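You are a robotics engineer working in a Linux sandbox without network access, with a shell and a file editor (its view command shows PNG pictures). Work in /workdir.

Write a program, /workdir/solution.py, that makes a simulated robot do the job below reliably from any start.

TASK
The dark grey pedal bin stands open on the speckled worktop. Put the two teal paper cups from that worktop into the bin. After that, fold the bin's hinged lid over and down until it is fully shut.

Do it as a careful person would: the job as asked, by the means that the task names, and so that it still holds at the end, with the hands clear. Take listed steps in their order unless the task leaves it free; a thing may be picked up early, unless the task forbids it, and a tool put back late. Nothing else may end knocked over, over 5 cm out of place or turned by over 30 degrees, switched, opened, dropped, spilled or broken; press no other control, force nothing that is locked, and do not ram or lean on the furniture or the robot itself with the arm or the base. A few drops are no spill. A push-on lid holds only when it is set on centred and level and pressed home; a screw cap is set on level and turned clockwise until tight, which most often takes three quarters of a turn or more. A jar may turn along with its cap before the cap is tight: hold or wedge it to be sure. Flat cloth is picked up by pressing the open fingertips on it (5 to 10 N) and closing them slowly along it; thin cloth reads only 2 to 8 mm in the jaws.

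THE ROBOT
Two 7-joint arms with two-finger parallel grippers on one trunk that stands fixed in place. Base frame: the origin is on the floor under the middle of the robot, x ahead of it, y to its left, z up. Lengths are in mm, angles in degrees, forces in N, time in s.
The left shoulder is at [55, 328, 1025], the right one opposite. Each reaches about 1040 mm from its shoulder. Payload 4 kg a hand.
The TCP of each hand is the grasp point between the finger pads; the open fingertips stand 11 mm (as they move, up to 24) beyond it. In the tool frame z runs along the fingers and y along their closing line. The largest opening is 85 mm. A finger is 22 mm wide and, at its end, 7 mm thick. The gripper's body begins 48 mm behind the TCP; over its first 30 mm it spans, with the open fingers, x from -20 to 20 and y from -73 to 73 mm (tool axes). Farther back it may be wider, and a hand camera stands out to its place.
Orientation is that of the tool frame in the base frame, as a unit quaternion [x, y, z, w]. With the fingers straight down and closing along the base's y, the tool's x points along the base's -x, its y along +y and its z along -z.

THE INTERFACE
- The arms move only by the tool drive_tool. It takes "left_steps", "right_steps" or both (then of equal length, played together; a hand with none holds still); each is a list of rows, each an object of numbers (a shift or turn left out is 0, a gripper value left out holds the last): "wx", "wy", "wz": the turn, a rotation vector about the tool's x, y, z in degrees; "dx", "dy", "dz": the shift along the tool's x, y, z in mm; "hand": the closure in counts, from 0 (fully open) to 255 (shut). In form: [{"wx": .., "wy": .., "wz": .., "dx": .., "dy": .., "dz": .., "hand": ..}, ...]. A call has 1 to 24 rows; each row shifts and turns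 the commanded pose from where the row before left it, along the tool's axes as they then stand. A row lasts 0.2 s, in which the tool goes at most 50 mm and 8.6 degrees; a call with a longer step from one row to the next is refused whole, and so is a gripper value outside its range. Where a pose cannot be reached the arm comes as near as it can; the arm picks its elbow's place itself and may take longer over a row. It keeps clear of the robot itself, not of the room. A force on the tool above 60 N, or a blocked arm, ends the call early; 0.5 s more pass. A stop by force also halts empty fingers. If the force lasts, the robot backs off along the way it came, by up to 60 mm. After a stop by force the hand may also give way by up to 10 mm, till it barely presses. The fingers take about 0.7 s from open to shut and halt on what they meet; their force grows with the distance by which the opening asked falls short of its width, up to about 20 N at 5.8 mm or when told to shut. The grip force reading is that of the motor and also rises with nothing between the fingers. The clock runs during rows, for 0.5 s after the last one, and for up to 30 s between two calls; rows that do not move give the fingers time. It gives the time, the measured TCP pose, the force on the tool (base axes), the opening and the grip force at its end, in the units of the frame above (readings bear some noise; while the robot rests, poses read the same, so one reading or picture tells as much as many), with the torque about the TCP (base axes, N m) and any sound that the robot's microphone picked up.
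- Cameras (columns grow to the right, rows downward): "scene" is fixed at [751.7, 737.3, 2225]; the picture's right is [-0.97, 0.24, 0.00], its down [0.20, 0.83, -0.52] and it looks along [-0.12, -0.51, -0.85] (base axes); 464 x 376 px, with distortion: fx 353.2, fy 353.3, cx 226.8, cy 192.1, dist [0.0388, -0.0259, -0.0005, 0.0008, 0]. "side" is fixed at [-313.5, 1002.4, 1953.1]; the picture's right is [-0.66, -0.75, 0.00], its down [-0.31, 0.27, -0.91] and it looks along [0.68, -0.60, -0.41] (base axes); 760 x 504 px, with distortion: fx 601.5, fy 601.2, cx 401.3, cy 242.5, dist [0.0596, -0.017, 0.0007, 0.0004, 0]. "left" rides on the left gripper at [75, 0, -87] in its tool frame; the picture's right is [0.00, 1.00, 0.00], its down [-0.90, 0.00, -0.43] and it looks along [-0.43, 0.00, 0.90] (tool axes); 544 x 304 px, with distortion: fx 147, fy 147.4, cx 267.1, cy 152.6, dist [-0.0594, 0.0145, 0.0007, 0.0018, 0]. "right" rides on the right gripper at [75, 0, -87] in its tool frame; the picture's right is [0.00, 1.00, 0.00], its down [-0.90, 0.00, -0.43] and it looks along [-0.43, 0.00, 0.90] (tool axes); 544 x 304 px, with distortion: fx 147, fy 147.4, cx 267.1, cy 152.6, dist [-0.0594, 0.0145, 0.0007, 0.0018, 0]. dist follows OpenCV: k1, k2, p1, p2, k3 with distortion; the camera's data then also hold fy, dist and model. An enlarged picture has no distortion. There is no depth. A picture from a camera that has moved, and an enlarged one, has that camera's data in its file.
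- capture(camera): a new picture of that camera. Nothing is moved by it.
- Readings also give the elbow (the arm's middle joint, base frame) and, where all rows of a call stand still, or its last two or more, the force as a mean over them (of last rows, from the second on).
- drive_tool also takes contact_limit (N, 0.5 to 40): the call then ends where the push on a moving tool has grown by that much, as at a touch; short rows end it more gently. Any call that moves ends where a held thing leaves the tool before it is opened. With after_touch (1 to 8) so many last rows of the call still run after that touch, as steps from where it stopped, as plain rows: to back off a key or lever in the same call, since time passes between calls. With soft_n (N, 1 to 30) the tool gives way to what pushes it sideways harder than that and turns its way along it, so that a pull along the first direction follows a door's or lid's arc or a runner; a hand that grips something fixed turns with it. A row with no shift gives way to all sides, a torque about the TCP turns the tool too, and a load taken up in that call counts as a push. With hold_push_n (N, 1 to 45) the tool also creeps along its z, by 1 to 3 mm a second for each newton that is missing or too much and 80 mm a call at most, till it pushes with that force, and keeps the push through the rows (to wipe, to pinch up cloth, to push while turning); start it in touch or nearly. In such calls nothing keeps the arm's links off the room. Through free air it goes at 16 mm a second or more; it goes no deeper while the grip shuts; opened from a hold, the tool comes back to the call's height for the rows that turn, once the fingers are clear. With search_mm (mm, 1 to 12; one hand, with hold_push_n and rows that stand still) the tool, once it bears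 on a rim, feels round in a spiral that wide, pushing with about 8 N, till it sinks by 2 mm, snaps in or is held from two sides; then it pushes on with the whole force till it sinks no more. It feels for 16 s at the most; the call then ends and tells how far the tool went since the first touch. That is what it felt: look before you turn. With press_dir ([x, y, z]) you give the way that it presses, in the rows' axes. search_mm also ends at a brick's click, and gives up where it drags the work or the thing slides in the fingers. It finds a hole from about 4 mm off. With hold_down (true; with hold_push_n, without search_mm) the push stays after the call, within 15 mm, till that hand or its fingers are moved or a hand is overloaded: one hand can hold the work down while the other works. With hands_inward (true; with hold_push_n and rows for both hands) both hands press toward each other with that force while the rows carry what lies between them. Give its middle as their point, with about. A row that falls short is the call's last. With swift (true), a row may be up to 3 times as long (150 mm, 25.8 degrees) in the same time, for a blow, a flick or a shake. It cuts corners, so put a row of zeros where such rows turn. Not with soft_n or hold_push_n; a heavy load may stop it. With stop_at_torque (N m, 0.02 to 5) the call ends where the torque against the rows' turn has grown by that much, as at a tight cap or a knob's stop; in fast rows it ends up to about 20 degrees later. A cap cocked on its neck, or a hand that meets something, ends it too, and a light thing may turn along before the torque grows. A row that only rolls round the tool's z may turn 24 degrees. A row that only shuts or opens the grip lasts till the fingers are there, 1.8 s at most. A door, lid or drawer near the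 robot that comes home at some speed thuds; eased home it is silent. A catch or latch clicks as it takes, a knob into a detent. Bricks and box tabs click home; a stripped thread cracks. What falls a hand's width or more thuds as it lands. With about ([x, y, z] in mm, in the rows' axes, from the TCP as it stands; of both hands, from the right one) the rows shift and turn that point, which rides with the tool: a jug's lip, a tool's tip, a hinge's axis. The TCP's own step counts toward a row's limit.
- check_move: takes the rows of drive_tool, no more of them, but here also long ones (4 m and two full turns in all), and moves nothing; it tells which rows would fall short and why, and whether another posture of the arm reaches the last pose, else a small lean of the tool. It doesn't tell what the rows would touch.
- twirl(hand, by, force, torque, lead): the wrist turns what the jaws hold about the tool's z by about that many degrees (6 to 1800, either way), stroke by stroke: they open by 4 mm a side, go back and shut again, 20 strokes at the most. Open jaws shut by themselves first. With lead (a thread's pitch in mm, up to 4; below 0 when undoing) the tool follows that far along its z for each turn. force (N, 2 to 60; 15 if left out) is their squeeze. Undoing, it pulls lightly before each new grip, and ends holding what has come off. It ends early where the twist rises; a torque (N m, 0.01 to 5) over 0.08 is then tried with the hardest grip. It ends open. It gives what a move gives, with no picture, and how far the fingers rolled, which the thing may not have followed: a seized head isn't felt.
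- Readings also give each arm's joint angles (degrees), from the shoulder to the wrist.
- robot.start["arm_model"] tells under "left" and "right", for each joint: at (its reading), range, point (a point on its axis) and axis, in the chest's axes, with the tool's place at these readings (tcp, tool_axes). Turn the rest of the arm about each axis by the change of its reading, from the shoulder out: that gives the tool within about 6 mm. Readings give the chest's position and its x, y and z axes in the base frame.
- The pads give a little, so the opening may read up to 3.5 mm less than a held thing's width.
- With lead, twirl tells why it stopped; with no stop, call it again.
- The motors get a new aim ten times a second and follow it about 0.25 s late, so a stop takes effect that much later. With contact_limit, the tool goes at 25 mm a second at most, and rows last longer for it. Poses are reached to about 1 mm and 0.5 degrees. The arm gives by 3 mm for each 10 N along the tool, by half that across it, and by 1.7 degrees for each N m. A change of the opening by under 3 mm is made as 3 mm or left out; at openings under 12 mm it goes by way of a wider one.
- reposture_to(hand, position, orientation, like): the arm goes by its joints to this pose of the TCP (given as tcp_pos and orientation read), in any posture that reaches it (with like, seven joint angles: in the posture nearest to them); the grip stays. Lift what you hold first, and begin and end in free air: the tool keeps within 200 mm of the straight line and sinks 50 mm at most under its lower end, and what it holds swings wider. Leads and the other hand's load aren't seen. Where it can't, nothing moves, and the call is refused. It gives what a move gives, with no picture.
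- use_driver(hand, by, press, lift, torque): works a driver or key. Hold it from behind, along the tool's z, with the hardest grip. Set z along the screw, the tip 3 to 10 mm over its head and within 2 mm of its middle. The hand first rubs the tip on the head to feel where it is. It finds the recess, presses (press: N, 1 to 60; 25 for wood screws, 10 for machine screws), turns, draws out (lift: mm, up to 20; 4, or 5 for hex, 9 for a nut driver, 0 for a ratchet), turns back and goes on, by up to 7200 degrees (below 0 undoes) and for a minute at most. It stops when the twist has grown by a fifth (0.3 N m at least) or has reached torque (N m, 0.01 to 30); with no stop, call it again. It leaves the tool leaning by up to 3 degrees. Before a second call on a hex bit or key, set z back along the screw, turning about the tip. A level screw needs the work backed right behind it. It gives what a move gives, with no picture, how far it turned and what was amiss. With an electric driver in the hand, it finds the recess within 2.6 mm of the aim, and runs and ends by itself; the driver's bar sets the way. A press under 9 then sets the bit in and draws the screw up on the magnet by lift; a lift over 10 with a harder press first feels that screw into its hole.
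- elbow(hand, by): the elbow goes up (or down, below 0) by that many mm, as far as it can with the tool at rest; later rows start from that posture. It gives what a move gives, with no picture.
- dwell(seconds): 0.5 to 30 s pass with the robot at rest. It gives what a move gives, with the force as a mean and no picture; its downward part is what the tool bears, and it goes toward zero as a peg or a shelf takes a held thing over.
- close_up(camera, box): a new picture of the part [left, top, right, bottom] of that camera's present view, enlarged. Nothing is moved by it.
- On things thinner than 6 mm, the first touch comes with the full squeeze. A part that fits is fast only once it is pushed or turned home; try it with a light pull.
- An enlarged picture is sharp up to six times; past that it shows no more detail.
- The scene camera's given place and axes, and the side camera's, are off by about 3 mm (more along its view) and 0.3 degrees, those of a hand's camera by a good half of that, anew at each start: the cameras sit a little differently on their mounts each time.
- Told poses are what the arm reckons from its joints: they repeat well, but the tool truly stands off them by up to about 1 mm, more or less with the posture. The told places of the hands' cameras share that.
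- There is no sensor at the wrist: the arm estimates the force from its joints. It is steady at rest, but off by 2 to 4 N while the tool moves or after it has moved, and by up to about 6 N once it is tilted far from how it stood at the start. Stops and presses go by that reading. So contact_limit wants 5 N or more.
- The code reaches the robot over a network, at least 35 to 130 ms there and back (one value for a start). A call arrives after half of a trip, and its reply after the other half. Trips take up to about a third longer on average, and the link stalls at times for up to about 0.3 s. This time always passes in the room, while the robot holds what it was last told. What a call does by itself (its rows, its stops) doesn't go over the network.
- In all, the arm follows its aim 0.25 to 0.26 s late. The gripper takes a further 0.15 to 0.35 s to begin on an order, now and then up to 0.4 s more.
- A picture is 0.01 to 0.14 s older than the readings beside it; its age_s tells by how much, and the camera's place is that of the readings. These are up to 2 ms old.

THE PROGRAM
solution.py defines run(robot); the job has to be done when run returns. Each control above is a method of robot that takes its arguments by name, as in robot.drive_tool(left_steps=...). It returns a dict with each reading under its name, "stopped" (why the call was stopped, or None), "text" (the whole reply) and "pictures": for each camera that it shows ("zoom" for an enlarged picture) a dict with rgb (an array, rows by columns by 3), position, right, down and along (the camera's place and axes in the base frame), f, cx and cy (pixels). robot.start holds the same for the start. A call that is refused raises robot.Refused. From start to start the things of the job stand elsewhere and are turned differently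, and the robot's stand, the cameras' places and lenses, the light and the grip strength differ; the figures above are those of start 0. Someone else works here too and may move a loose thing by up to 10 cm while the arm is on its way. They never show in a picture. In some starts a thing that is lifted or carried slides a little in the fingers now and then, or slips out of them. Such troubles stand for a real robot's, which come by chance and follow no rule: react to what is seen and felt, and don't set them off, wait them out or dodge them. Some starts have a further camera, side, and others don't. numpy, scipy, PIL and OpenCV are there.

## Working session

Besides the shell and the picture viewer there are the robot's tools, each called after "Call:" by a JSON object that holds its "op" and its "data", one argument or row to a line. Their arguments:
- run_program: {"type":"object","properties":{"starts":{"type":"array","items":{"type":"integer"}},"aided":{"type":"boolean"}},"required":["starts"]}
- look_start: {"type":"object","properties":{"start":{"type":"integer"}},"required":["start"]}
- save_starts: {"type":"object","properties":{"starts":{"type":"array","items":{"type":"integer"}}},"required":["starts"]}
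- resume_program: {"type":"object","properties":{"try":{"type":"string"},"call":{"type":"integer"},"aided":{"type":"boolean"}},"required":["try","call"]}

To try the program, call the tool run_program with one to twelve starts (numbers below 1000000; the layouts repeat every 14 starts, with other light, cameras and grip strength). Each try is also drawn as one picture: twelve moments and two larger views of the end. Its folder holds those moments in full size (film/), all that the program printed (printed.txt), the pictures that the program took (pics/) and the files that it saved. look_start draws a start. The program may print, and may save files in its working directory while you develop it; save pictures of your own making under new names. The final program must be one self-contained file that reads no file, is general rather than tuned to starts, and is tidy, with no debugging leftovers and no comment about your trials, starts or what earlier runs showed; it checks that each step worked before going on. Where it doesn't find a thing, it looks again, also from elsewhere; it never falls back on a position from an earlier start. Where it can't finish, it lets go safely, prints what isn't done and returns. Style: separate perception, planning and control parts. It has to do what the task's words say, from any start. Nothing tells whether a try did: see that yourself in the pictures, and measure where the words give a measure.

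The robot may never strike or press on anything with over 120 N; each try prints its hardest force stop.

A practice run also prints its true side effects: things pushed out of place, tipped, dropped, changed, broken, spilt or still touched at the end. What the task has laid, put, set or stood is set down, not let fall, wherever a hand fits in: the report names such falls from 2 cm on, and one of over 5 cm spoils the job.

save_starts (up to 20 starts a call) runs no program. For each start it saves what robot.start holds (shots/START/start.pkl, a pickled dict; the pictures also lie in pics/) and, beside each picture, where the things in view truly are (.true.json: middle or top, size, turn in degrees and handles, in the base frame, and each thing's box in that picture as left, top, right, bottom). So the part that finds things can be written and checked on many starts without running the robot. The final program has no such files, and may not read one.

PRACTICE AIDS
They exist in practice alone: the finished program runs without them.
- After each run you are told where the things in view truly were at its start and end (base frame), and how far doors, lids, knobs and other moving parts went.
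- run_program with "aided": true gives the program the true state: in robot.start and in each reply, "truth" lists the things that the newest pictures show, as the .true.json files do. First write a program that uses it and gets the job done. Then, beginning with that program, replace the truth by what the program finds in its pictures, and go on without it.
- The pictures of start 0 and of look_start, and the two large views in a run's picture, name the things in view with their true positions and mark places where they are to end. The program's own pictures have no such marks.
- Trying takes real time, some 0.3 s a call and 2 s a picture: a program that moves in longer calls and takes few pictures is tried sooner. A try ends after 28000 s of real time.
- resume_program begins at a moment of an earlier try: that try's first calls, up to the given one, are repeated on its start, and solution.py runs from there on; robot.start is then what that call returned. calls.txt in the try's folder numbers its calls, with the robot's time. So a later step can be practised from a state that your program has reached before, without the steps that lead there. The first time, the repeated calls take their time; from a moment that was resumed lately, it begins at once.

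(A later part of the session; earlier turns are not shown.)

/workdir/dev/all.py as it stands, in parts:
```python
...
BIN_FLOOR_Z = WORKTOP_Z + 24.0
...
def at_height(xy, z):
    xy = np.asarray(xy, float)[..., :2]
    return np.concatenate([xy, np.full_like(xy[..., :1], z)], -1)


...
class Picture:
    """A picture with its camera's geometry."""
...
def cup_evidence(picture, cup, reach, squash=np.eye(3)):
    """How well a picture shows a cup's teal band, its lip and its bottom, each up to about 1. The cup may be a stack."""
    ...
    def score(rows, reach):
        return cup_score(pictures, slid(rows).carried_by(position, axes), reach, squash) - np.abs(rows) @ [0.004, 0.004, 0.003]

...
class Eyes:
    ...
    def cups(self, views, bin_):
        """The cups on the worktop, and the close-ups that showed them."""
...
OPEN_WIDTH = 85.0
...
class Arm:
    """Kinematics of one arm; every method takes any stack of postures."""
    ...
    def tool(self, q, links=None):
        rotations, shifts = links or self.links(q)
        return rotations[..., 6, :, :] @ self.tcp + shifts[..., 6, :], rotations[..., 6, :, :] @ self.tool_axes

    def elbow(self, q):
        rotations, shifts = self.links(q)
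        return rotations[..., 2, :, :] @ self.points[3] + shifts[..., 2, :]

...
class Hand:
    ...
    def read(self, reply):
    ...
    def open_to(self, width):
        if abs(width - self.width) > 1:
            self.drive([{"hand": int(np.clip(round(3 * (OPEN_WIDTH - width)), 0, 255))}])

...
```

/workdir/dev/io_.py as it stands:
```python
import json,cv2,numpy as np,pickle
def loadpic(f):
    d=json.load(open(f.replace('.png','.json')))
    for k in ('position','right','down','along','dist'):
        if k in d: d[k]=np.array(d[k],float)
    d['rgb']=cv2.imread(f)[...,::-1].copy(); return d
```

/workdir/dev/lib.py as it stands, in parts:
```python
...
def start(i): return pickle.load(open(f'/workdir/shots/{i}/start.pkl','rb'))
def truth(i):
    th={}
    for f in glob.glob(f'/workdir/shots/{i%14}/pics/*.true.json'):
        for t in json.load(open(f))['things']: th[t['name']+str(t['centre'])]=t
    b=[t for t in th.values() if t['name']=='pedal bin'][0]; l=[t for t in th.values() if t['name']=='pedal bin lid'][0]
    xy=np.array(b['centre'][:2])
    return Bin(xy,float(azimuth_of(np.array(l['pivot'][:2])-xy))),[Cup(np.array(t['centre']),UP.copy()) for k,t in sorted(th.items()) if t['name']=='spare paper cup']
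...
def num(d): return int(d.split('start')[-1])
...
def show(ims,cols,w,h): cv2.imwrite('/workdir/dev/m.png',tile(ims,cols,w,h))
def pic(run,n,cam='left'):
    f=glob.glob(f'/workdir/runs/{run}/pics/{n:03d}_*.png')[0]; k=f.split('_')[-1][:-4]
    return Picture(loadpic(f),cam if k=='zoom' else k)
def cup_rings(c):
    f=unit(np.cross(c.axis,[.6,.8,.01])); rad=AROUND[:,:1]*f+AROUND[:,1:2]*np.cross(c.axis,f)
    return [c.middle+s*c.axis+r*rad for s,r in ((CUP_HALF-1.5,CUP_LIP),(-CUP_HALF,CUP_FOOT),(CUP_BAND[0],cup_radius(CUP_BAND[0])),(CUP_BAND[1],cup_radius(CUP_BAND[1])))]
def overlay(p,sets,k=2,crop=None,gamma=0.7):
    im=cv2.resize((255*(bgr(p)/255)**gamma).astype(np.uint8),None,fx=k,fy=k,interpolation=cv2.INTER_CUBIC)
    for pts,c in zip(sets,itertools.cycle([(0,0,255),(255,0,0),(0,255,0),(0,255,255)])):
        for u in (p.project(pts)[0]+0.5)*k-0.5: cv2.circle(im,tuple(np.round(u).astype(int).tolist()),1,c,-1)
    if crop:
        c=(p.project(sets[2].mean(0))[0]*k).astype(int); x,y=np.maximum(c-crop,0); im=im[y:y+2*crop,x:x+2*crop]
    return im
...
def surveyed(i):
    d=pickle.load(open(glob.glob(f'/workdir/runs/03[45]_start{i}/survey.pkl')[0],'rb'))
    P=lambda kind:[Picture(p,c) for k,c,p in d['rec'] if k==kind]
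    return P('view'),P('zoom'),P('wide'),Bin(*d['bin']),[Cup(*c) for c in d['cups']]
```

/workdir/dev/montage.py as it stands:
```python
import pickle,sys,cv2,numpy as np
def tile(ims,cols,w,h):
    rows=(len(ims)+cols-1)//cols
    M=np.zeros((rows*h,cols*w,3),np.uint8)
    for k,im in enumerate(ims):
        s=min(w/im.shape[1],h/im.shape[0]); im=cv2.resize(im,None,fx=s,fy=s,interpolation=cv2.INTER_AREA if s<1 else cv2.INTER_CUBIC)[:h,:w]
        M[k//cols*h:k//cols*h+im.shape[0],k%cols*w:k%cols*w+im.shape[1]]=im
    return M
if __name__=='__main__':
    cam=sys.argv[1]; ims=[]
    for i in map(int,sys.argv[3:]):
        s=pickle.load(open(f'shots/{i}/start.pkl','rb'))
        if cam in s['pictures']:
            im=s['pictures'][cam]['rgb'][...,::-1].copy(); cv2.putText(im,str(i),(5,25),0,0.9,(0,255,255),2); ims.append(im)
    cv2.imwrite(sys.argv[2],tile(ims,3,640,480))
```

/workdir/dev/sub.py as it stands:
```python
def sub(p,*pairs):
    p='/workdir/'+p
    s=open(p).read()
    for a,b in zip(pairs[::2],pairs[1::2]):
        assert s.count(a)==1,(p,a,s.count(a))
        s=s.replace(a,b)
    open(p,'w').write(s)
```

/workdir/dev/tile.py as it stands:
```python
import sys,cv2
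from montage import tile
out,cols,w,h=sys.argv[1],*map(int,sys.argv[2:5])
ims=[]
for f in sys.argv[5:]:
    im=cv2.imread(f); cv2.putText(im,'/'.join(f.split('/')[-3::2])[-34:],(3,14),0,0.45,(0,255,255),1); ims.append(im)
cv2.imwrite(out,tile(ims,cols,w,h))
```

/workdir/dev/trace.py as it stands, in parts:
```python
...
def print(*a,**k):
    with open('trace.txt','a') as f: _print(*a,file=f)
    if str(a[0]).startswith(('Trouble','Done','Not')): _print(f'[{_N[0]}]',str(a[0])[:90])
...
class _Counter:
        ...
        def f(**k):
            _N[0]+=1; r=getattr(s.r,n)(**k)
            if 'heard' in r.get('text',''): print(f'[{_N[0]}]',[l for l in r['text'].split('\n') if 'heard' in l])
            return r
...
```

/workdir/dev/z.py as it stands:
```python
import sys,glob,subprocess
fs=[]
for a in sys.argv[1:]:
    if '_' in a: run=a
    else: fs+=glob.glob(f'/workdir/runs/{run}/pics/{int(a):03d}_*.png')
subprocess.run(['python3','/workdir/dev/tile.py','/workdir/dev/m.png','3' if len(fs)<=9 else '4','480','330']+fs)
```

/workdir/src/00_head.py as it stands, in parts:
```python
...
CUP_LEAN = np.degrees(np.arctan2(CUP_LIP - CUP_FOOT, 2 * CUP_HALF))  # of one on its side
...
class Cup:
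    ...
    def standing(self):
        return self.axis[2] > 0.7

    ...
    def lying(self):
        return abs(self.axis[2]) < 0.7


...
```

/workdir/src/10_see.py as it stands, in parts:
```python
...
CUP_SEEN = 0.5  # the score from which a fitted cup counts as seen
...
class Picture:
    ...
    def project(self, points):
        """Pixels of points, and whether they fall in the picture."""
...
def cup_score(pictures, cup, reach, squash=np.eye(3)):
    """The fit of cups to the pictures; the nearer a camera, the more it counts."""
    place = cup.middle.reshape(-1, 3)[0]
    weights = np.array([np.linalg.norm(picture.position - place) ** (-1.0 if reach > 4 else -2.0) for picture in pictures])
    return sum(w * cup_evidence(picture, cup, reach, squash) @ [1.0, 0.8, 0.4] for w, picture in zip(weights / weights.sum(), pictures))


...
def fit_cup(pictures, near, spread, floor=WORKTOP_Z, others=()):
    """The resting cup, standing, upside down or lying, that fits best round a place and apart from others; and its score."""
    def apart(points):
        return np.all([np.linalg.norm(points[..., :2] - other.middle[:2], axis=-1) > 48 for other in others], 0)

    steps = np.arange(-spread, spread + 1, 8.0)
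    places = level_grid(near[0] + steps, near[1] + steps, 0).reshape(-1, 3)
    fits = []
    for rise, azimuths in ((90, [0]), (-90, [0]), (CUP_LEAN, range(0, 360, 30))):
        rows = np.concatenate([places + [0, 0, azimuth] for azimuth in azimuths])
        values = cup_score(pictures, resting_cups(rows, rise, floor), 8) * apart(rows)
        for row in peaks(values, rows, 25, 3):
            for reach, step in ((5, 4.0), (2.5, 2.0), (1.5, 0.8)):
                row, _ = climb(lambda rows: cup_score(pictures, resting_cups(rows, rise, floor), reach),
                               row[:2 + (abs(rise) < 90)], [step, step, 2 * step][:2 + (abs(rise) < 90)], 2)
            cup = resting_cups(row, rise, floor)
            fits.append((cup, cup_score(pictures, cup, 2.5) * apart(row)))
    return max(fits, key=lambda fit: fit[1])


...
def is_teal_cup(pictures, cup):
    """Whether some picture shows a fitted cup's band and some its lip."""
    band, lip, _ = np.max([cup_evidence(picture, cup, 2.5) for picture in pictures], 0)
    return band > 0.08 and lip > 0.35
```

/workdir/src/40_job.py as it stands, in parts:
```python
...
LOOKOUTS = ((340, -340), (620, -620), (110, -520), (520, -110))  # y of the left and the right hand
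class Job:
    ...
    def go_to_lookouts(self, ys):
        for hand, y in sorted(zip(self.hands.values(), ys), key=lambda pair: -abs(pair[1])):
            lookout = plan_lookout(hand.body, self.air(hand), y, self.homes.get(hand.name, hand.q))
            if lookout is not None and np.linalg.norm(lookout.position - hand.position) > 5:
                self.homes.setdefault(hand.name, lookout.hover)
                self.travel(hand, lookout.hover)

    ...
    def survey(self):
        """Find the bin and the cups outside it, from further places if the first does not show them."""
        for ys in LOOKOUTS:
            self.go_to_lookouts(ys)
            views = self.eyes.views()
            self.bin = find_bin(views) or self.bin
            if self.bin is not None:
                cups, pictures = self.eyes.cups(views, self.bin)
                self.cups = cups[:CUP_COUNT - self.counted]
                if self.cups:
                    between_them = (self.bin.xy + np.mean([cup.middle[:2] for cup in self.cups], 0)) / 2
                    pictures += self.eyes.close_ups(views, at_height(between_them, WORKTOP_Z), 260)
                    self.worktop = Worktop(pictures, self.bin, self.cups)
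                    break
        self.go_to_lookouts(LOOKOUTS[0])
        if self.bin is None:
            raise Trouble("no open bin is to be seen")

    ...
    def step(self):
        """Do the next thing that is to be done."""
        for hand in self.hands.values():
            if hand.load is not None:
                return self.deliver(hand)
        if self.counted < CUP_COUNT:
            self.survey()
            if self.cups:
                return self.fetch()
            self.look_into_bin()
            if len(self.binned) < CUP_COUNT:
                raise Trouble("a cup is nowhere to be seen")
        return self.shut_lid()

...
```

View /workdir/runs/039_start45/film.png

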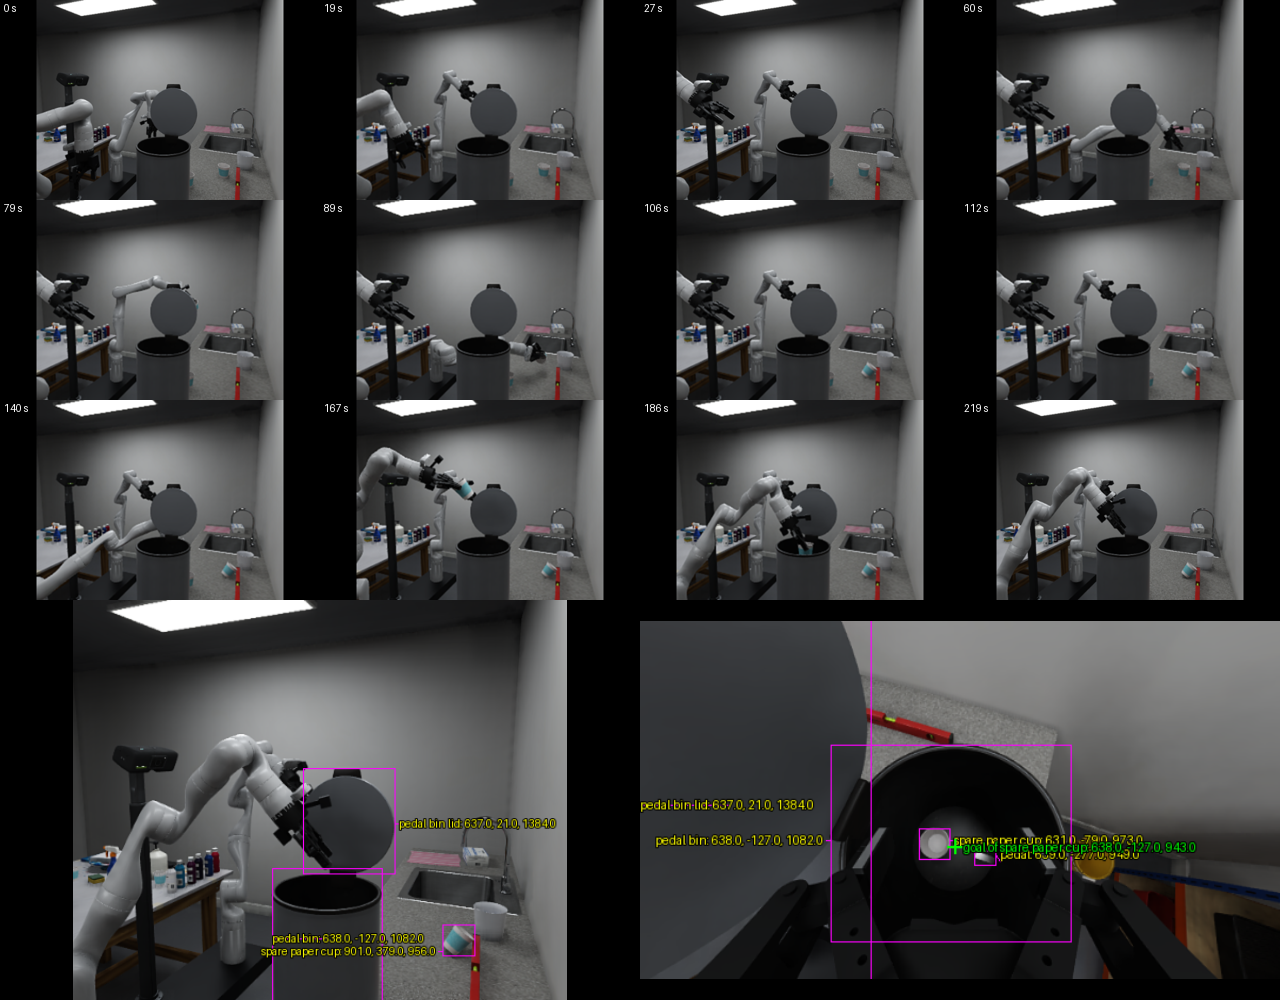

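```bash
cd /workdir/dev && cat lib.py | head -60 && cat > /tmp/t.py <<'EOF'
from lib import *
for i,h,qs in ((42,'left',[[-52.7,51.3,-67.9,103.7,15.1,-24.1,-0.2],[-55.9,71.7,-72.8,107.4,17.,-48.7,13.1]]),(48,'right',[[132.1,-55.7,114.9,121.1,35.7,-41.1,37.9],[131.7,-71.8,119.,125.5,40.7,-62.6,47.9]])):
    a=Arm(start(i),h)
    print(a.low,a.high)
    for q in np.array(qs):
        p,A=a.tool(q); print(h,'elbow',a.elbow(q).round(),'tcp',p.round(),'z',A[:,2].round(2),'wrist',(p-A[:,2]*a.hand_length).round())
EOF
PYTHONPATH=. python3 /tmp/t.py
```

```text
import glob,json,pickle,time,sys,os
os.environ.setdefault('OPENBLAS_NUM_THREADS','1')
import numpy as np
np.set_printoptions(precision=1,suppress=True,linewidth=170)
exec(compile(''.join(open(f).read() for f in sorted(glob.glob('/workdir/src/*.py'))),'/workdir/dev/all.py','exec'))
open('/workdir/dev/all.py','w').write(''.join(open(f).read() for f in sorted(glob.glob('/workdir/src/*.py'))))
DBG=os.environ.get("DBG")
def start(i): return pickle.load(open(f'/workdir/shots/{i}/start.pkl','rb'))
def truth(i):
    th={}
    for f in glob.glob(f'/workdir/shots/{i%14}/pics/*.true.json'):
        for t in json.load(open(f))['things']: th[t['name']+str(t['centre'])]=t
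    b=[t for t in th.values() if t['name']=='pedal bin'][0]; l=[t for t in th.values() if t['name']=='pedal bin lid'][0]
    xy=np.array(b['centre'][:2])
    return Bin(xy,float(azimuth_of(np.array(l['pivot'][:2])-xy))),[Cup(np.array(t['centre']),UP.copy()) for k,t in sorted(th.items()) if t['name']=='spare paper cup']
import cv2
from io_ import loadpic
from montage import tile
SURV=[f'/workdir/runs/012_start{i}' for i in (14,16,17,19,20,21,22,23,24,25,26,27)]+['/workdir/runs/008_start1','/workdir/runs/008_start4']
def num(d): return int(d.split('start')[-1])
def pics(d,pat='*',first=0): return [Picture(loadpic(f),f.split('_')[-1][:-4]) for f in sorted(glob.glob(f'{d}/pics/{pat}.png')) if int(os.path.basename(f)[:3])>=first]
def bgr(p): return np.clip(p.rgb[...,::-1],0,255).astype(np.uint8).copy()
def show(ims,cols,w,h): cv2.imwrite('/workdir/dev/m.png',tile(ims,cols,w,h))
def pic(run,n,cam='left'):
    f=glob.glob(f'/workdir/runs/{run}/pics/{n:03d}_*.png')[0]; k=f.split('_')[-1][:-4]
    return Picture(loadpic(f),cam if k=='zoom' else k)
def cup_rings(c):
    f=unit(np.cross(c.axis,[.6,.8,.01])); rad=AROUND[:,:1]*f+AROUND[:,1:2]*np.cross(c.axis,f)
    return [c.middle+s*c.axis+r*rad for s,r in ((CUP_HALF-1.5,CUP_LIP),(-CUP_HALF,CUP_FOOT),(CUP_BAND[0],cup_radius(CUP_BAND[0])),(CUP_BAND[1],cup_radius(CUP_BAND[1])))]
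def overlay(p,sets,k=2,crop=None,gamma=0.7):
    im=cv2.resize((255*(bgr(p)/255)**gamma).astype(np.uint8),None,fx=k,fy=k,interpolation=cv2.INTER_CUBIC)
    for pts,c in zip(sets,itertools.cycle([(0,0,255),(255,0,0),(0,255,0),(0,255,255)])):
        for u in (p.project(pts)[0]+0.5)*k-0.5: cv2.circle(im,tuple(np.round(u).astype(int).tolist()),1,c,-1)
    if crop:
        c=(p.project(sets[2].mean(0))[0]*k).astype(int); x,y=np.maximum(c-crop,0); im=im[y:y+2*crop,x:x+2*crop]
    return im
def tool_of(p):
    A=p.axes@np.array([[0,1,0],[-.902,0,-.431],[-.431,0,.902]]); return p.position-A@[75,0,-87],A
def surveyed(i):
    d=pickle.load(open(glob.glob(f'/workdir/runs/03[45]_start{i}/survey.pkl')[0],'rb'))
    P=lambda kind:[Picture(p,c) for k,c,p in d['rec'] if k==kind]
    return P('view'),P('zoom'),P('wide'),Bin(*d['bin']),[Cup(*c) for c in d['cups']]Traceback (most recent call last):
  File "/tmp/t.py", line 1, in <module>
    from lib import *
  File "/workdir/dev/lib.py", line 5, in <module>
    exec(compile(''.join(open(f).read() for f in sorted(glob.glob('/workdir/src/*.py'))),'/workdir/dev/all.py','exec'))
    ~~~~^^^^^^^^^^^^^^^^^^^^^^^^^^^^^^^^^^^^^^^^^^^^^^^^^^^^^^^^^^^^^^^^^^^^^^^^^^^^^^^^^^^^^^^^^^^^^^^^^^^^^^^^^^^^^^^
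  File "/workdir/dev/all.py", line 10, in <module>
    import cv2
ModuleNotFoundError: No module named 'cv2'
```

```bash
cd /workdir/dev && PYTHONPATH=.:$PYTHONPATH python3 /tmp/t.py; python3 z.py 039_start45 76 78 79 80 81 82 83 84 85
```

```text
[-175. -126. -175.    2. -175. -117. -175.] [175. 126. 175. 145. 175. 117. 175.]
left elbow [ 249.  594. 1293.] tcp [ 772.  325. 1128.] z [ 0.9 -0.3 -0.1] wrist [ 482.  429. 1161.]
left elbow [ 275.  665. 1163.] tcp [ 784.  421. 1091.] z [ 1.  -0.1  0.1] wrist [ 478.  450. 1055.]
[-175. -126. -175.    2. -175. -117. -175.] [175. 126. 175. 145. 175. 117. 175.]
right elbow [ 301. -576. 1267.] tcp [ 680. -167. 1088.] z [0.8 0.6 0. ] wrist [ 435. -356. 1087.]
right elbow [ 336. -617. 1162.] tcp [ 680. -221. 1059.] z [0.9 0.5 0.2] wrist [ 414. -364.  992.]
```

View /workdir/dev/m.png

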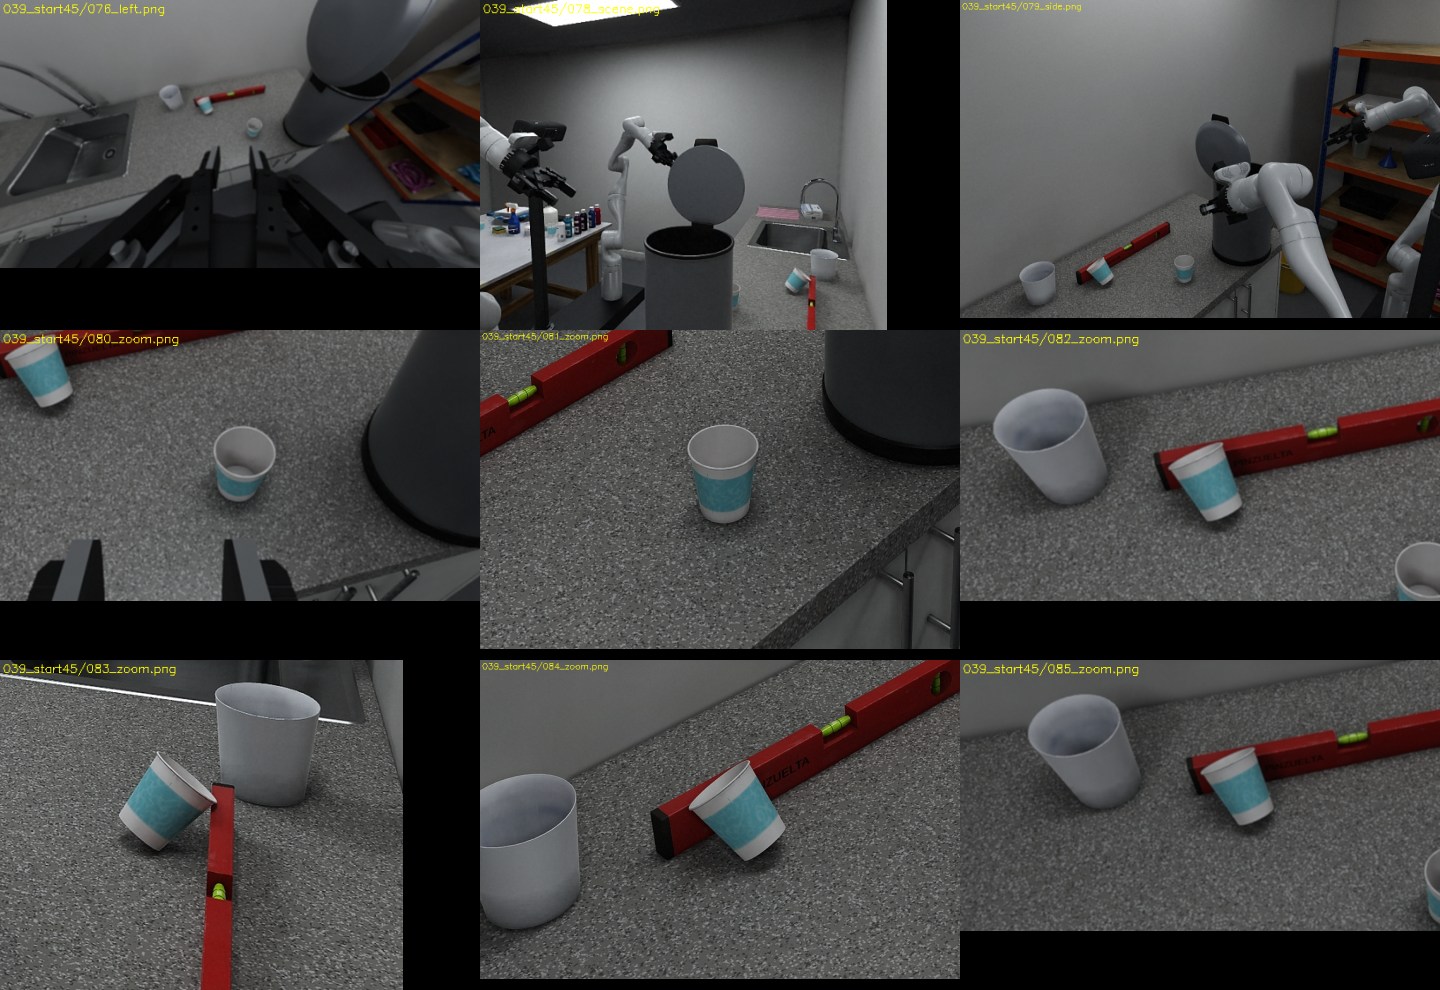

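```bash
cd /workdir/dev && cat > /tmp/e.py <<'EOF'
from sub import sub
sub('src/10_see.py',
'''    """The resting cup, standing, upside down or lying, that fits best round a place and apart from others; and its score."""''',
'''    """The resting cup that fits best round a place and apart from others, and its score.

    It may stand, lie or be upside down; it is taken to lean on something only where that fits clearly better.
    """''',
'''    for rise, azimuths in ((90, [0]), (-90, [0]), (CUP_LEAN, range(0, 360, 30))):
        rows = np.concatenate([places + [0, 0, azimuth] for azimuth in azimuths])
''','''    for rise, handicap in ((90, 0), (-90, 0), (CUP_LEAN, 0), (30, 0.15), (45, 0.15), (60, 0.15)):
        if handicap and max(score for _, score in fits) > 2 * CUP_SEEN:
            break
        rows = np.concatenate([places + [0, 0, azimuth] for azimuth in (range(0, 360, 30) if abs(rise) < 90 else [0])])
''',
'fits.append((cup, cup_score(pictures, cup, 2.5) * apart(row)))','fits.append((cup, cup_score(pictures, cup, 2.5) * apart(row) - handicap))')
sub('src/00_head.py','return self.axis[2] > 0.7','return self.axis[2] > 0.95','return abs(self.axis[2]) < 0.7','return abs(self.axis[2]) <= 0.95')
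sub('src/40_job.py','''        for ys in LOOKOUTS:
            self.go_to_lookouts(ys)
''','''        for hand in self.hands.values():
            hand.open_to(OPEN_WIDTH)
        for ys in LOOKOUTS:
            self.go_to_lookouts(ys)
''')
EOF
PYTHONPATH=.:$PYTHONPATH python3 /tmp/e.py; cat > t_lean.py <<'EOF'
from lib import *
R='039_start45'
for ns,near in (([82,83,84],[895,380]),([82,83],[895,380]),([82],[895,380]),([80,81],[684,165])):
    ps=[pic(R,n) for n in ns]; t=time.time(); c,s=fit_cup(ps,np.array(near),32); print(ns,c.middle,c.axis.round(2).tolist(),round(s,2),is_teal_cup(ps,c),round(time.time()-t,1))
for i in range(28,42):
    v,z,w,b,cs=surveyed(i); out=[]
    for c in cs:
        ps=[p for p in z if p.project(c.middle)[1] and np.linalg.norm(p.project(c.middle)[0]-[p.width/2,p.height/2])<60]
        for sel in (ps,ps[:1],ps[-1:]):
            if sel: f,s=fit_cup(sel,c.middle,32); out.append(f'{s:.2f}/{f.axis[2]:.1f}')
        out.append('|')
    print(i,*out)
EOF
python3 t_lean.py
```

```text
[82, 83, 84] [903.4 377.2 956. ] [0.46, 0.2, 0.87] 0.66 True 3.5
[82, 83] [903.4 377.2 956. ] [0.46, 0.2, 0.87] 0.79 True 1.4
[82] [903.8 377.6 956. ] [0.46, 0.2, 0.87] 0.91 True 0.8
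[80, 81] [684.2 163.6 949. ] [-0.0, 0.0, 1.0] 1.21 True 0.7
28 1.19/1.0 1.32/1.0 1.15/1.0 | 0.88/1.0 1.07/1.0 1.57/1.0 |
29 1.26/1.0 1.44/1.0 1.45/1.0 | 1.24/1.0 1.42/1.0 1.47/1.0 |
30 1.12/1.0 1.37/1.0 1.50/1.0 | 0.87/1.0 1.08/1.0 1.39/1.0 |
31 1.16/1.0 1.37/1.0 1.19/1.0 | 1.12/1.0 1.35/1.0 0.75/1.0 |
32 1.19/1.0 1.42/1.0 1.44/1.0 | 1.05/1.0 1.49/1.0 1.39/1.0 | 0.73/0.1 0.73/0.1 0.73/0.1 |
33 1.37/1.0 1.44/1.0 1.57/1.0 | 1.28/1.0 1.48/1.0 1.51/1.0 |
34 1.21/1.0 1.36/1.0 1.62/1.0 | 1.15/1.0 1.40/1.0 1.33/1.0 |
35 1.21/1.0 1.27/1.0 1.51/1.0 | 1.13/1.0 1.36/1.0 1.37/1.0 |
36 1.20/1.0 1.27/1.0 1.34/1.0 | 1.17/1.0 1.37/1.0 1.44/1.0 |
37 1.23/1.0 1.32/1.0 1.40/1.0 | 1.18/1.0 1.23/1.0 1.48/1.0 |
38 1.17/1.0 1.41/1.0 1.65/1.0 | 1.06/1.0 1.31/1.0 1.24/1.0 |
39 1.19/1.0 1.43/1.0 1.72/1.0 | 1.16/1.0 1.43/1.0 1.72/1.0 |
40 1.10/1.0 1.44/1.0 1.49/1.0 | 0.90/1.0 1.00/1.0 1.45/1.0 |
41 1.29/1.0 1.43/1.0 1.57/1.0 | 1.21/1.0 1.17/1.0 1.49/1.0 |
```

```bash
cd /workdir/dev && cat > t_inbin.py <<'EOF'
from lib import *
import re
runs=sorted(glob.glob('/workdir/runs/03[6-9]_start*'))[int(sys.argv[1])::2]
for d in runs:
    tr=open(d+'/trace.txt').read(); b=truth(num(d)%14)[0]
    zs=[]
    for f in sorted(glob.glob(d+'/pics/*_zoom.png')):
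        j=json.load(open(f[:-4]+'.json')); 
        if np.linalg.norm(np.array(j['position'][:2])-b.xy)<15 and 1385<j['position'][2]<1460 and j['along'][2]<-0.97: zs.append(f)
    said=re.findall(r'cups_in_bin \S+ (.*)',tr)
    for f,s in zip(zs,said):
        p=[Picture(loadpic(f),'left')]; cups=[]; out=[]; t=time.time()
        while len(cups)<2:
            c,sc=fit_cup(p,b.xy,88,BIN_FLOOR_Z,cups); out.append(f'{sc:.2f}/{c.axis[2]:.1f}')
            if sc<CUP_SEEN: break
            cups.append(c)
        print(os.path.basename(d),len(zs),len(said),'was',len(eval(s)),'now',len(cups),*out,f'{time.time()-t:.0f}s',flush=True)
EOF
python3 t_inbin.py 0 > /tmp/a.txt 2>&1 & python3 t_inbin.py 1 > /tmp/b.txt 2>&1; wait; sort -s -k1,1 /tmp/a.txt /tmp/b.txt
```

```text
(no output)
```

```bash
cd /workdir/dev && cat io_.py; python3 - <<'EOF'
import glob,json
for f in sorted(glob.glob('/workdir/runs/037_start112/pics/*_zoom.json')):
    j=json.load(open(f)); print(f[-13:],{k:j[k] for k in j if k in('position','along','camera')} or list(j))
EOF
```

```text
import json,cv2,numpy as np,pickle
def loadpic(f):
    d=json.load(open(f.replace('.png','.json')))
    for k in ('position','right','down','along','dist'):
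        if k in d: d[k]=np.array(d[k],float)
    d['rgb']=cv2.imread(f)[...,::-1].copy(); return d
024_zoom.json {'position': [368.1, 347.8, 1511.7], 'along': [0.4759, -0.1314, -0.8696]}
025_zoom.json {'position': [367.1, -346.8, 1510.7], 'along': [0.4744, 0.1268, -0.8711]}
026_zoom.json {'position': [204.4, 814.0, 2058.0], 'along': [0.428, -0.6334, -0.6446]}
027_zoom.json {'position': [368.1, 347.9, 1511.7], 'along': [0.4759, -0.1314, -0.8696]}
028_zoom.json {'position': [204.4, 814.0, 2058.0], 'along': [0.428, -0.6334, -0.6446]}
029_zoom.json {'position': [-439.0, 890.6, 1898.5], 'along': [0.7421, -0.557, -0.373]}
030_zoom.json {'position': [368.1, 347.8, 1511.7], 'along': [0.4759, -0.1314, -0.8696]}
031_zoom.json {'position': [367.1, -346.8, 1510.7], 'along': [0.4744, 0.1268, -0.8711]}
033_zoom.json {'position': [204.4, 814.0, 2058.0], 'along': [0.428, -0.6334, -0.6446]}
040_zoom.json {'position': [625.7, 412.3, 1199.3], 'along': [-0.1235, -0.129, -0.9839]}
044_zoom.json {'position': [630.2, 412.8, 1134.3], 'along': [-0.123, -0.1288, -0.984]}
051_zoom.json {'position': [624.8, 411.1, 1199.3], 'along': [-0.1166, -0.1271, -0.985]}
065_zoom.json {'position': [666.6, 137.6, 1486.9], 'along': [0.334, -0.0874, -0.9386]}
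086_zoom.json {'position': [685.2, 102.1, 1445.0], 'along': [0.2425, -0.0855, -0.9664]}
096_zoom.json {'position': [368.2, 347.1, 1511.8], 'along': [0.4744, -0.1285, -0.8708]}
097_zoom.json {'position': [204.4, 814.0, 2058.0], 'along': [0.428, -0.6334, -0.6446]}
098_zoom.json {'position': [-439.0, 890.6, 1898.5], 'along': [0.7421, -0.557, -0.373]}
099_zoom.json {'position': [368.2, 347.1, 1511.8], 'along': [0.4744, -0.1285, -0.8708]}
100_zoom.json {'position': [367.2, -347.3, 1510.8], 'along': [0.4751, 0.1285, -0.8705]}
101_zoom.json {'position': [204.4, 814.0, 2058.0], 'along': [0.428, -0.6334, -0.6446]}
109_zoom.json {'position': [832.6, 444.7, 1209.0], 'along': [0.0871, 0.1163, -0.9894]}
113_zoom.json {'position': [843.5, 447.4, 1144.4], 'along': [0.0874, 0.1161, -0.9894]}
132_zoom.json {'position': [686.7, 102.2, 1445.0], 'along': [0.2347, -0.0857, -0.9683]}
143_zoom.json {'position': [367.7, 348.4, 1511.5], 'along': [0.4775, -0.133, -0.8685]}
144_zoom.json {'position': [204.4, 814.0, 2058.0], 'along': [0.428, -0.6334, -0.6446]}
145_zoom.json {'position': [-439.0, 890.6, 1898.5], 'along': [0.7421, -0.557, -0.373]}
146_zoom.json {'position': [367.7, 348.4, 1511.5], 'along': [0.4775, -0.133, -0.8685]}
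147_zoom.json {'position': [367.2, -347.3, 1510.8], 'along': [0.4751, 0.1286, -0.8705]}
148_zoom.json {'position': [204.4, 814.0, 2058.0], 'along': [0.428, -0.6334, -0.6446]}
156_zoom.json {'position': [826.3, 438.2, 1209.0], 'along': [0.0864, 0.1121, -0.99]}
159_zoom.json {'position': [834.9, 439.6, 1143.1], 'along': [0.0899, 0.1162, -0.9892]}
166_zoom.json {'position': [827.7, 436.6, 1209.5], 'along': [0.0804, 0.1172, -0.9899]}
186_zoom.json {'position': [688.4, 105.4, 1485.8], 'along': [0.3878, -0.0181, -0.9215]}
205_zoom.json {'position': [686.4, 102.8, 1445.1], 'along': [0.2408, -0.084, -0.967]}
```

```bash
cd /workdir/dev && sed -i "s/ and j\['along'\]\[2\]<-0.97//; s/1385<j\['position'\]\[2\]<1460/1395<j['position'][2]<1452/" t_inbin.py; python3 t_inbin.py 0 > /tmp/a.txt 2>&1 & python3 t_inbin.py 1 > /tmp/b.txt 2>&1; wait; sort -s -k1,1 /tmp/a.txt /tmp/b.txt
```

```text
036_start43 2 2 was 1 now 1 0.80/1.0 0.19/1.0 4s
036_start43 2 2 was 2 now 2 0.91/1.0 0.91/1.0 4s
036_start45 2 2 was 1 now 1 0.81/1.0 0.42/1.0 4s
036_start45 2 2 was 2 now 2 0.82/1.0 0.77/1.0 4s
036_start47 2 2 was 1 now 1 0.88/1.0 0.29/1.0 5s
036_start47 2 2 was 2 now 2 0.85/1.0 0.84/1.0 4s
036_start48 2 2 was 1 now 1 0.81/1.0 0.23/1.0 4s
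036_start48 2 2 was 2 now 2 0.76/1.0 0.64/1.0 4s
036_start49 2 2 was 1 now 1 1.03/0.1 0.23/1.0 4s
036_start49 2 2 was 2 now 2 1.02/0.1 0.82/1.0 3s
036_start53 2 2 was 1 now 1 0.57/0.1 0.38/1.0 4s
036_start53 2 2 was 2 now 2 0.90/1.0 0.55/0.1 4s
037_start112 3 3 was 1 now 1 0.94/1.0 0.33/1.0 4s
037_start112 3 3 was 1 now 1 0.94/1.0 0.35/1.0 5s
037_start112 3 3 was 2 now 2 0.97/1.0 0.95/1.0 4s
037_start114 2 2 was 1 now 1 0.95/1.0 0.31/1.0 4s
037_start114 2 2 was 2 now 2 0.94/1.0 0.87/1.0 4s
037_start116 2 2 was 1 now 1 0.57/0.1 0.44/1.0 4s
037_start116 2 2 was 2 now 2 1.22/0.1 1.20/0.1 1s
037_start120 2 2 was 1 now 1 0.51/0.1 0.34/1.0 4s
037_start120 2 2 was 2 now 2 1.15/0.1 0.86/1.0 2s
037_start121 2 2 was 1 now 1 0.96/1.0 0.28/1.0 4s
037_start121 2 2 was 2 now 2 0.98/1.0 0.94/1.0 4s
037_start122 2 2 was 1 now 1 0.92/1.0 0.34/1.0 3s
037_start122 2 2 was 2 now 2 1.02/0.1 0.92/1.0 3s
037_start124 2 2 was 1 now 1 0.93/1.0 0.31/1.0 4s
037_start124 2 2 was 2 now 2 1.01/1.0 0.87/1.0 3s
037_start125 2 2 was 1 now 1 0.91/1.0 0.38/1.0 4s
037_start125 2 2 was 2 now 2 0.96/1.0 0.94/1.0 4s
038_start42 1 1 was 1 now 1 0.95/1.0 0.32/1.0 4s
038_start45 1 1 was 1 now 1 0.85/1.0 0.38/1.0 5s
038_start48 1 1 was 1 now 1 0.73/1.0 0.21/1.0 5s
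038_start50 1 1 was 1 now 1 1.11/0.1 0.34/1.0 3s
038_start52 1 1 was 1 now 1 0.97/0.1 0.33/1.0 6s
038_start54 1 1 was 1 now 1 0.92/1.0 0.30/1.0 4s
039_start42 1 1 was 1 now 1 0.96/1.0 0.28/1.0 4s
039_start45 1 1 was 1 now 1 0.83/1.0 0.41/1.0 4s
039_start48 1 1 was 1 now 1 0.86/1.0 0.26/1.0 5s
039_start50 4 4 was 0 now 0 0.41/1.0 2s
039_start50 4 4 was 0 now 0 0.41/1.0 2s
039_start50 4 4 was 0 now 0 0.41/1.0 2s
039_start50 4 4 was 1 now 1 1.07/0.1 0.40/1.0 2s
039_start52 1 1 was 1 now 1 1.03/-1.0 0.25/1.0 3s
```

```bash
cd /workdir/dev && cat > t_inbin2.py <<'EOF'
from lib import *
ims=[]
def binpics(d):
    b=truth(num(d)%14)[0]; zs=[]
    for f in sorted(glob.glob(d+'/pics/*_zoom.png')):
        j=json.load(open(f[:-4]+'.json'))
        if np.linalg.norm(np.array(j['position'][:2])-b.xy)<15 and 1395<j['position'][2]<1452: zs.append(f)
    return b,zs
if __name__=='__main__':
  for r,k in (('037_start116',0),('037_start120',0),('036_start45',0),('039_start50',0),('036_start53',1),('036_start48',1)):
    b,zs=binpics('/workdir/runs/'+r); p=Picture(loadpic(zs[k]),'left'); cups=[]
    for _ in range(2):
        c,s=fit_cup([p],b.xy,88,BIN_FLOOR_Z,cups); cups.append(c); print(r,round(s,2),cup_evidence(p,c,2.5).round(2).tolist())
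    ims.append(overlay(p,cup_rings(cups[0])[:2]+cup_rings(cups[1])[:2],k=1,gamma=0.6))
  show(ims,3,480,420)
EOF
python3 t_inbin2.py
```

```text
037_start116 0.57 [-0.14, 0.87, 0.05]
037_start116 0.44 [0.0, 0.46, 0.18]
037_start120 0.51 [0.25, 0.26, 0.12]
037_start120 0.34 [0.0, 0.3, 0.26]
036_start45 0.81 [0.0, 0.71, 0.61]
036_start45 0.42 [0.0, 0.4, 0.25]
039_start50 0.41 [0.0, 0.4, 0.23]
039_start50 0.21 [0.0, 0.23, 0.05]
036_start53 0.9 [0.0, 0.77, 0.7]
036_start53 0.55 [-0.07, 0.78, -0.0]
036_start48 0.76 [0.0, 0.72, 0.45]
036_start48 0.64 [0.0, 0.68, 0.23]
```

View /workdir/dev/m.png

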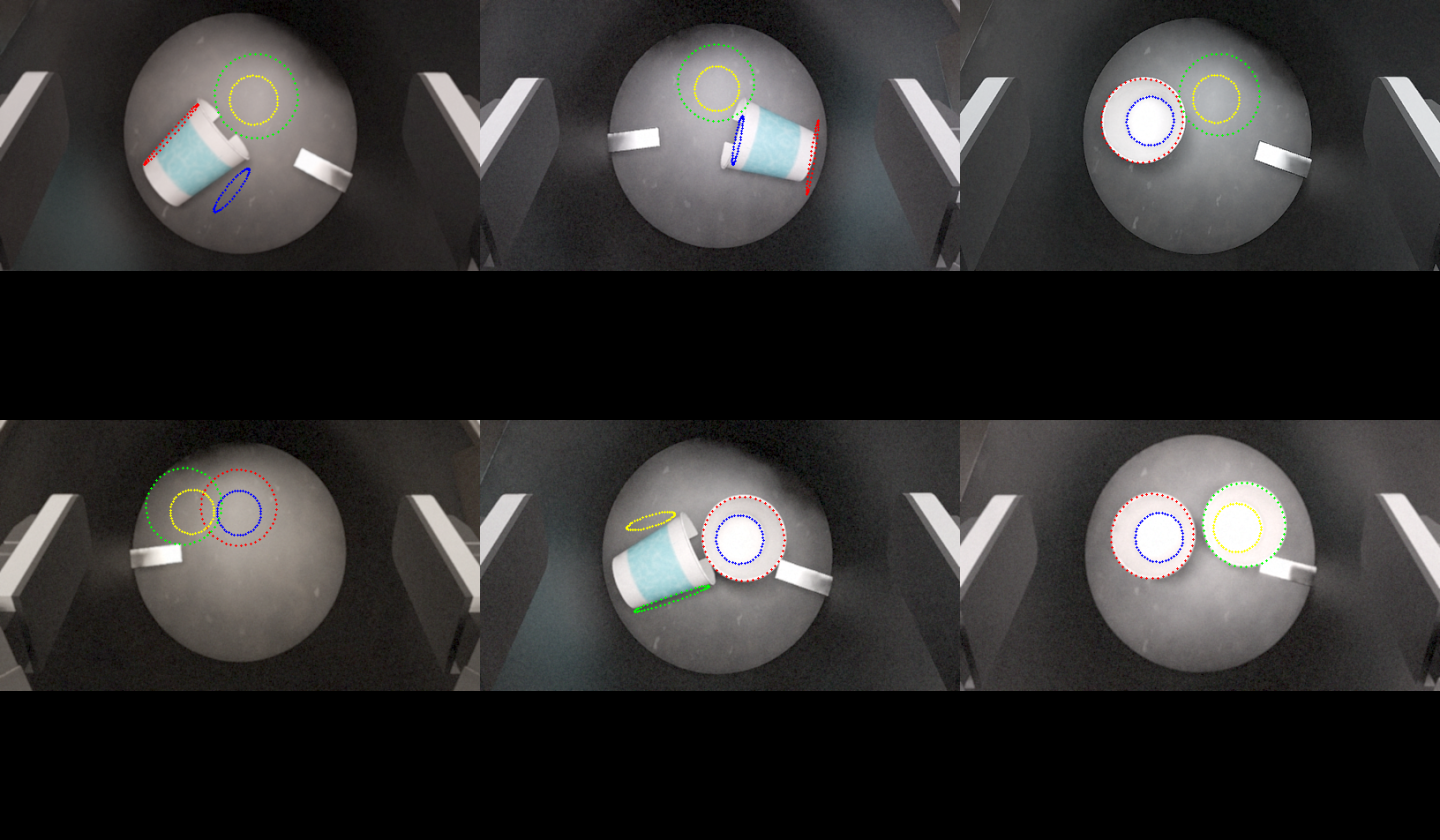

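```bash
cd /workdir/dev && cat > /tmp/t.py <<'EOF'
from t_inbin2 import *
ims=[]
for r,k,xy in (('037_start116',0,(576,-212)),('037_start116',1,(582,-260)),('037_start120',0,(661,-327)),('037_start120',1,(675,-290)),('036_start53',1,None),('036_start49',0,None),('039_start50',3,(630,-281)),('038_start50',0,(667,-311)),('038_start52',0,(674,-244))):
    b,zs=binpics('/workdir/runs/'+r); p=Picture(loadpic(zs[k]),'left')
    c=p.project(at_height(b.xy,950))[0].astype(int); print(r,p.rgb.shape)
    im=(255*(bgr(p)/255)**0.8).astype(np.uint8)[max(c[1]-130,0):c[1]+130,c[0]-140:c[0]+140]
    ims.append(cv2.resize(im,None,fx=1.7,fy=1.7,interpolation=cv2.INTER_CUBIC))
show(ims,3,480,445)
EOF
PYTHONPATH=.:$PYTHONPATH python3 /tmp/t.py
```

```text
037_start116 (307, 544, 3)
037_start116 (307, 544, 3)
037_start120 (307, 544, 3)
037_start120 (307, 544, 3)
036_start53 (307, 544, 3)
036_start49 (307, 544, 3)
039_start50 (307, 544, 3)
038_start50 (307, 544, 3)
038_start52 (307, 544, 3)
```

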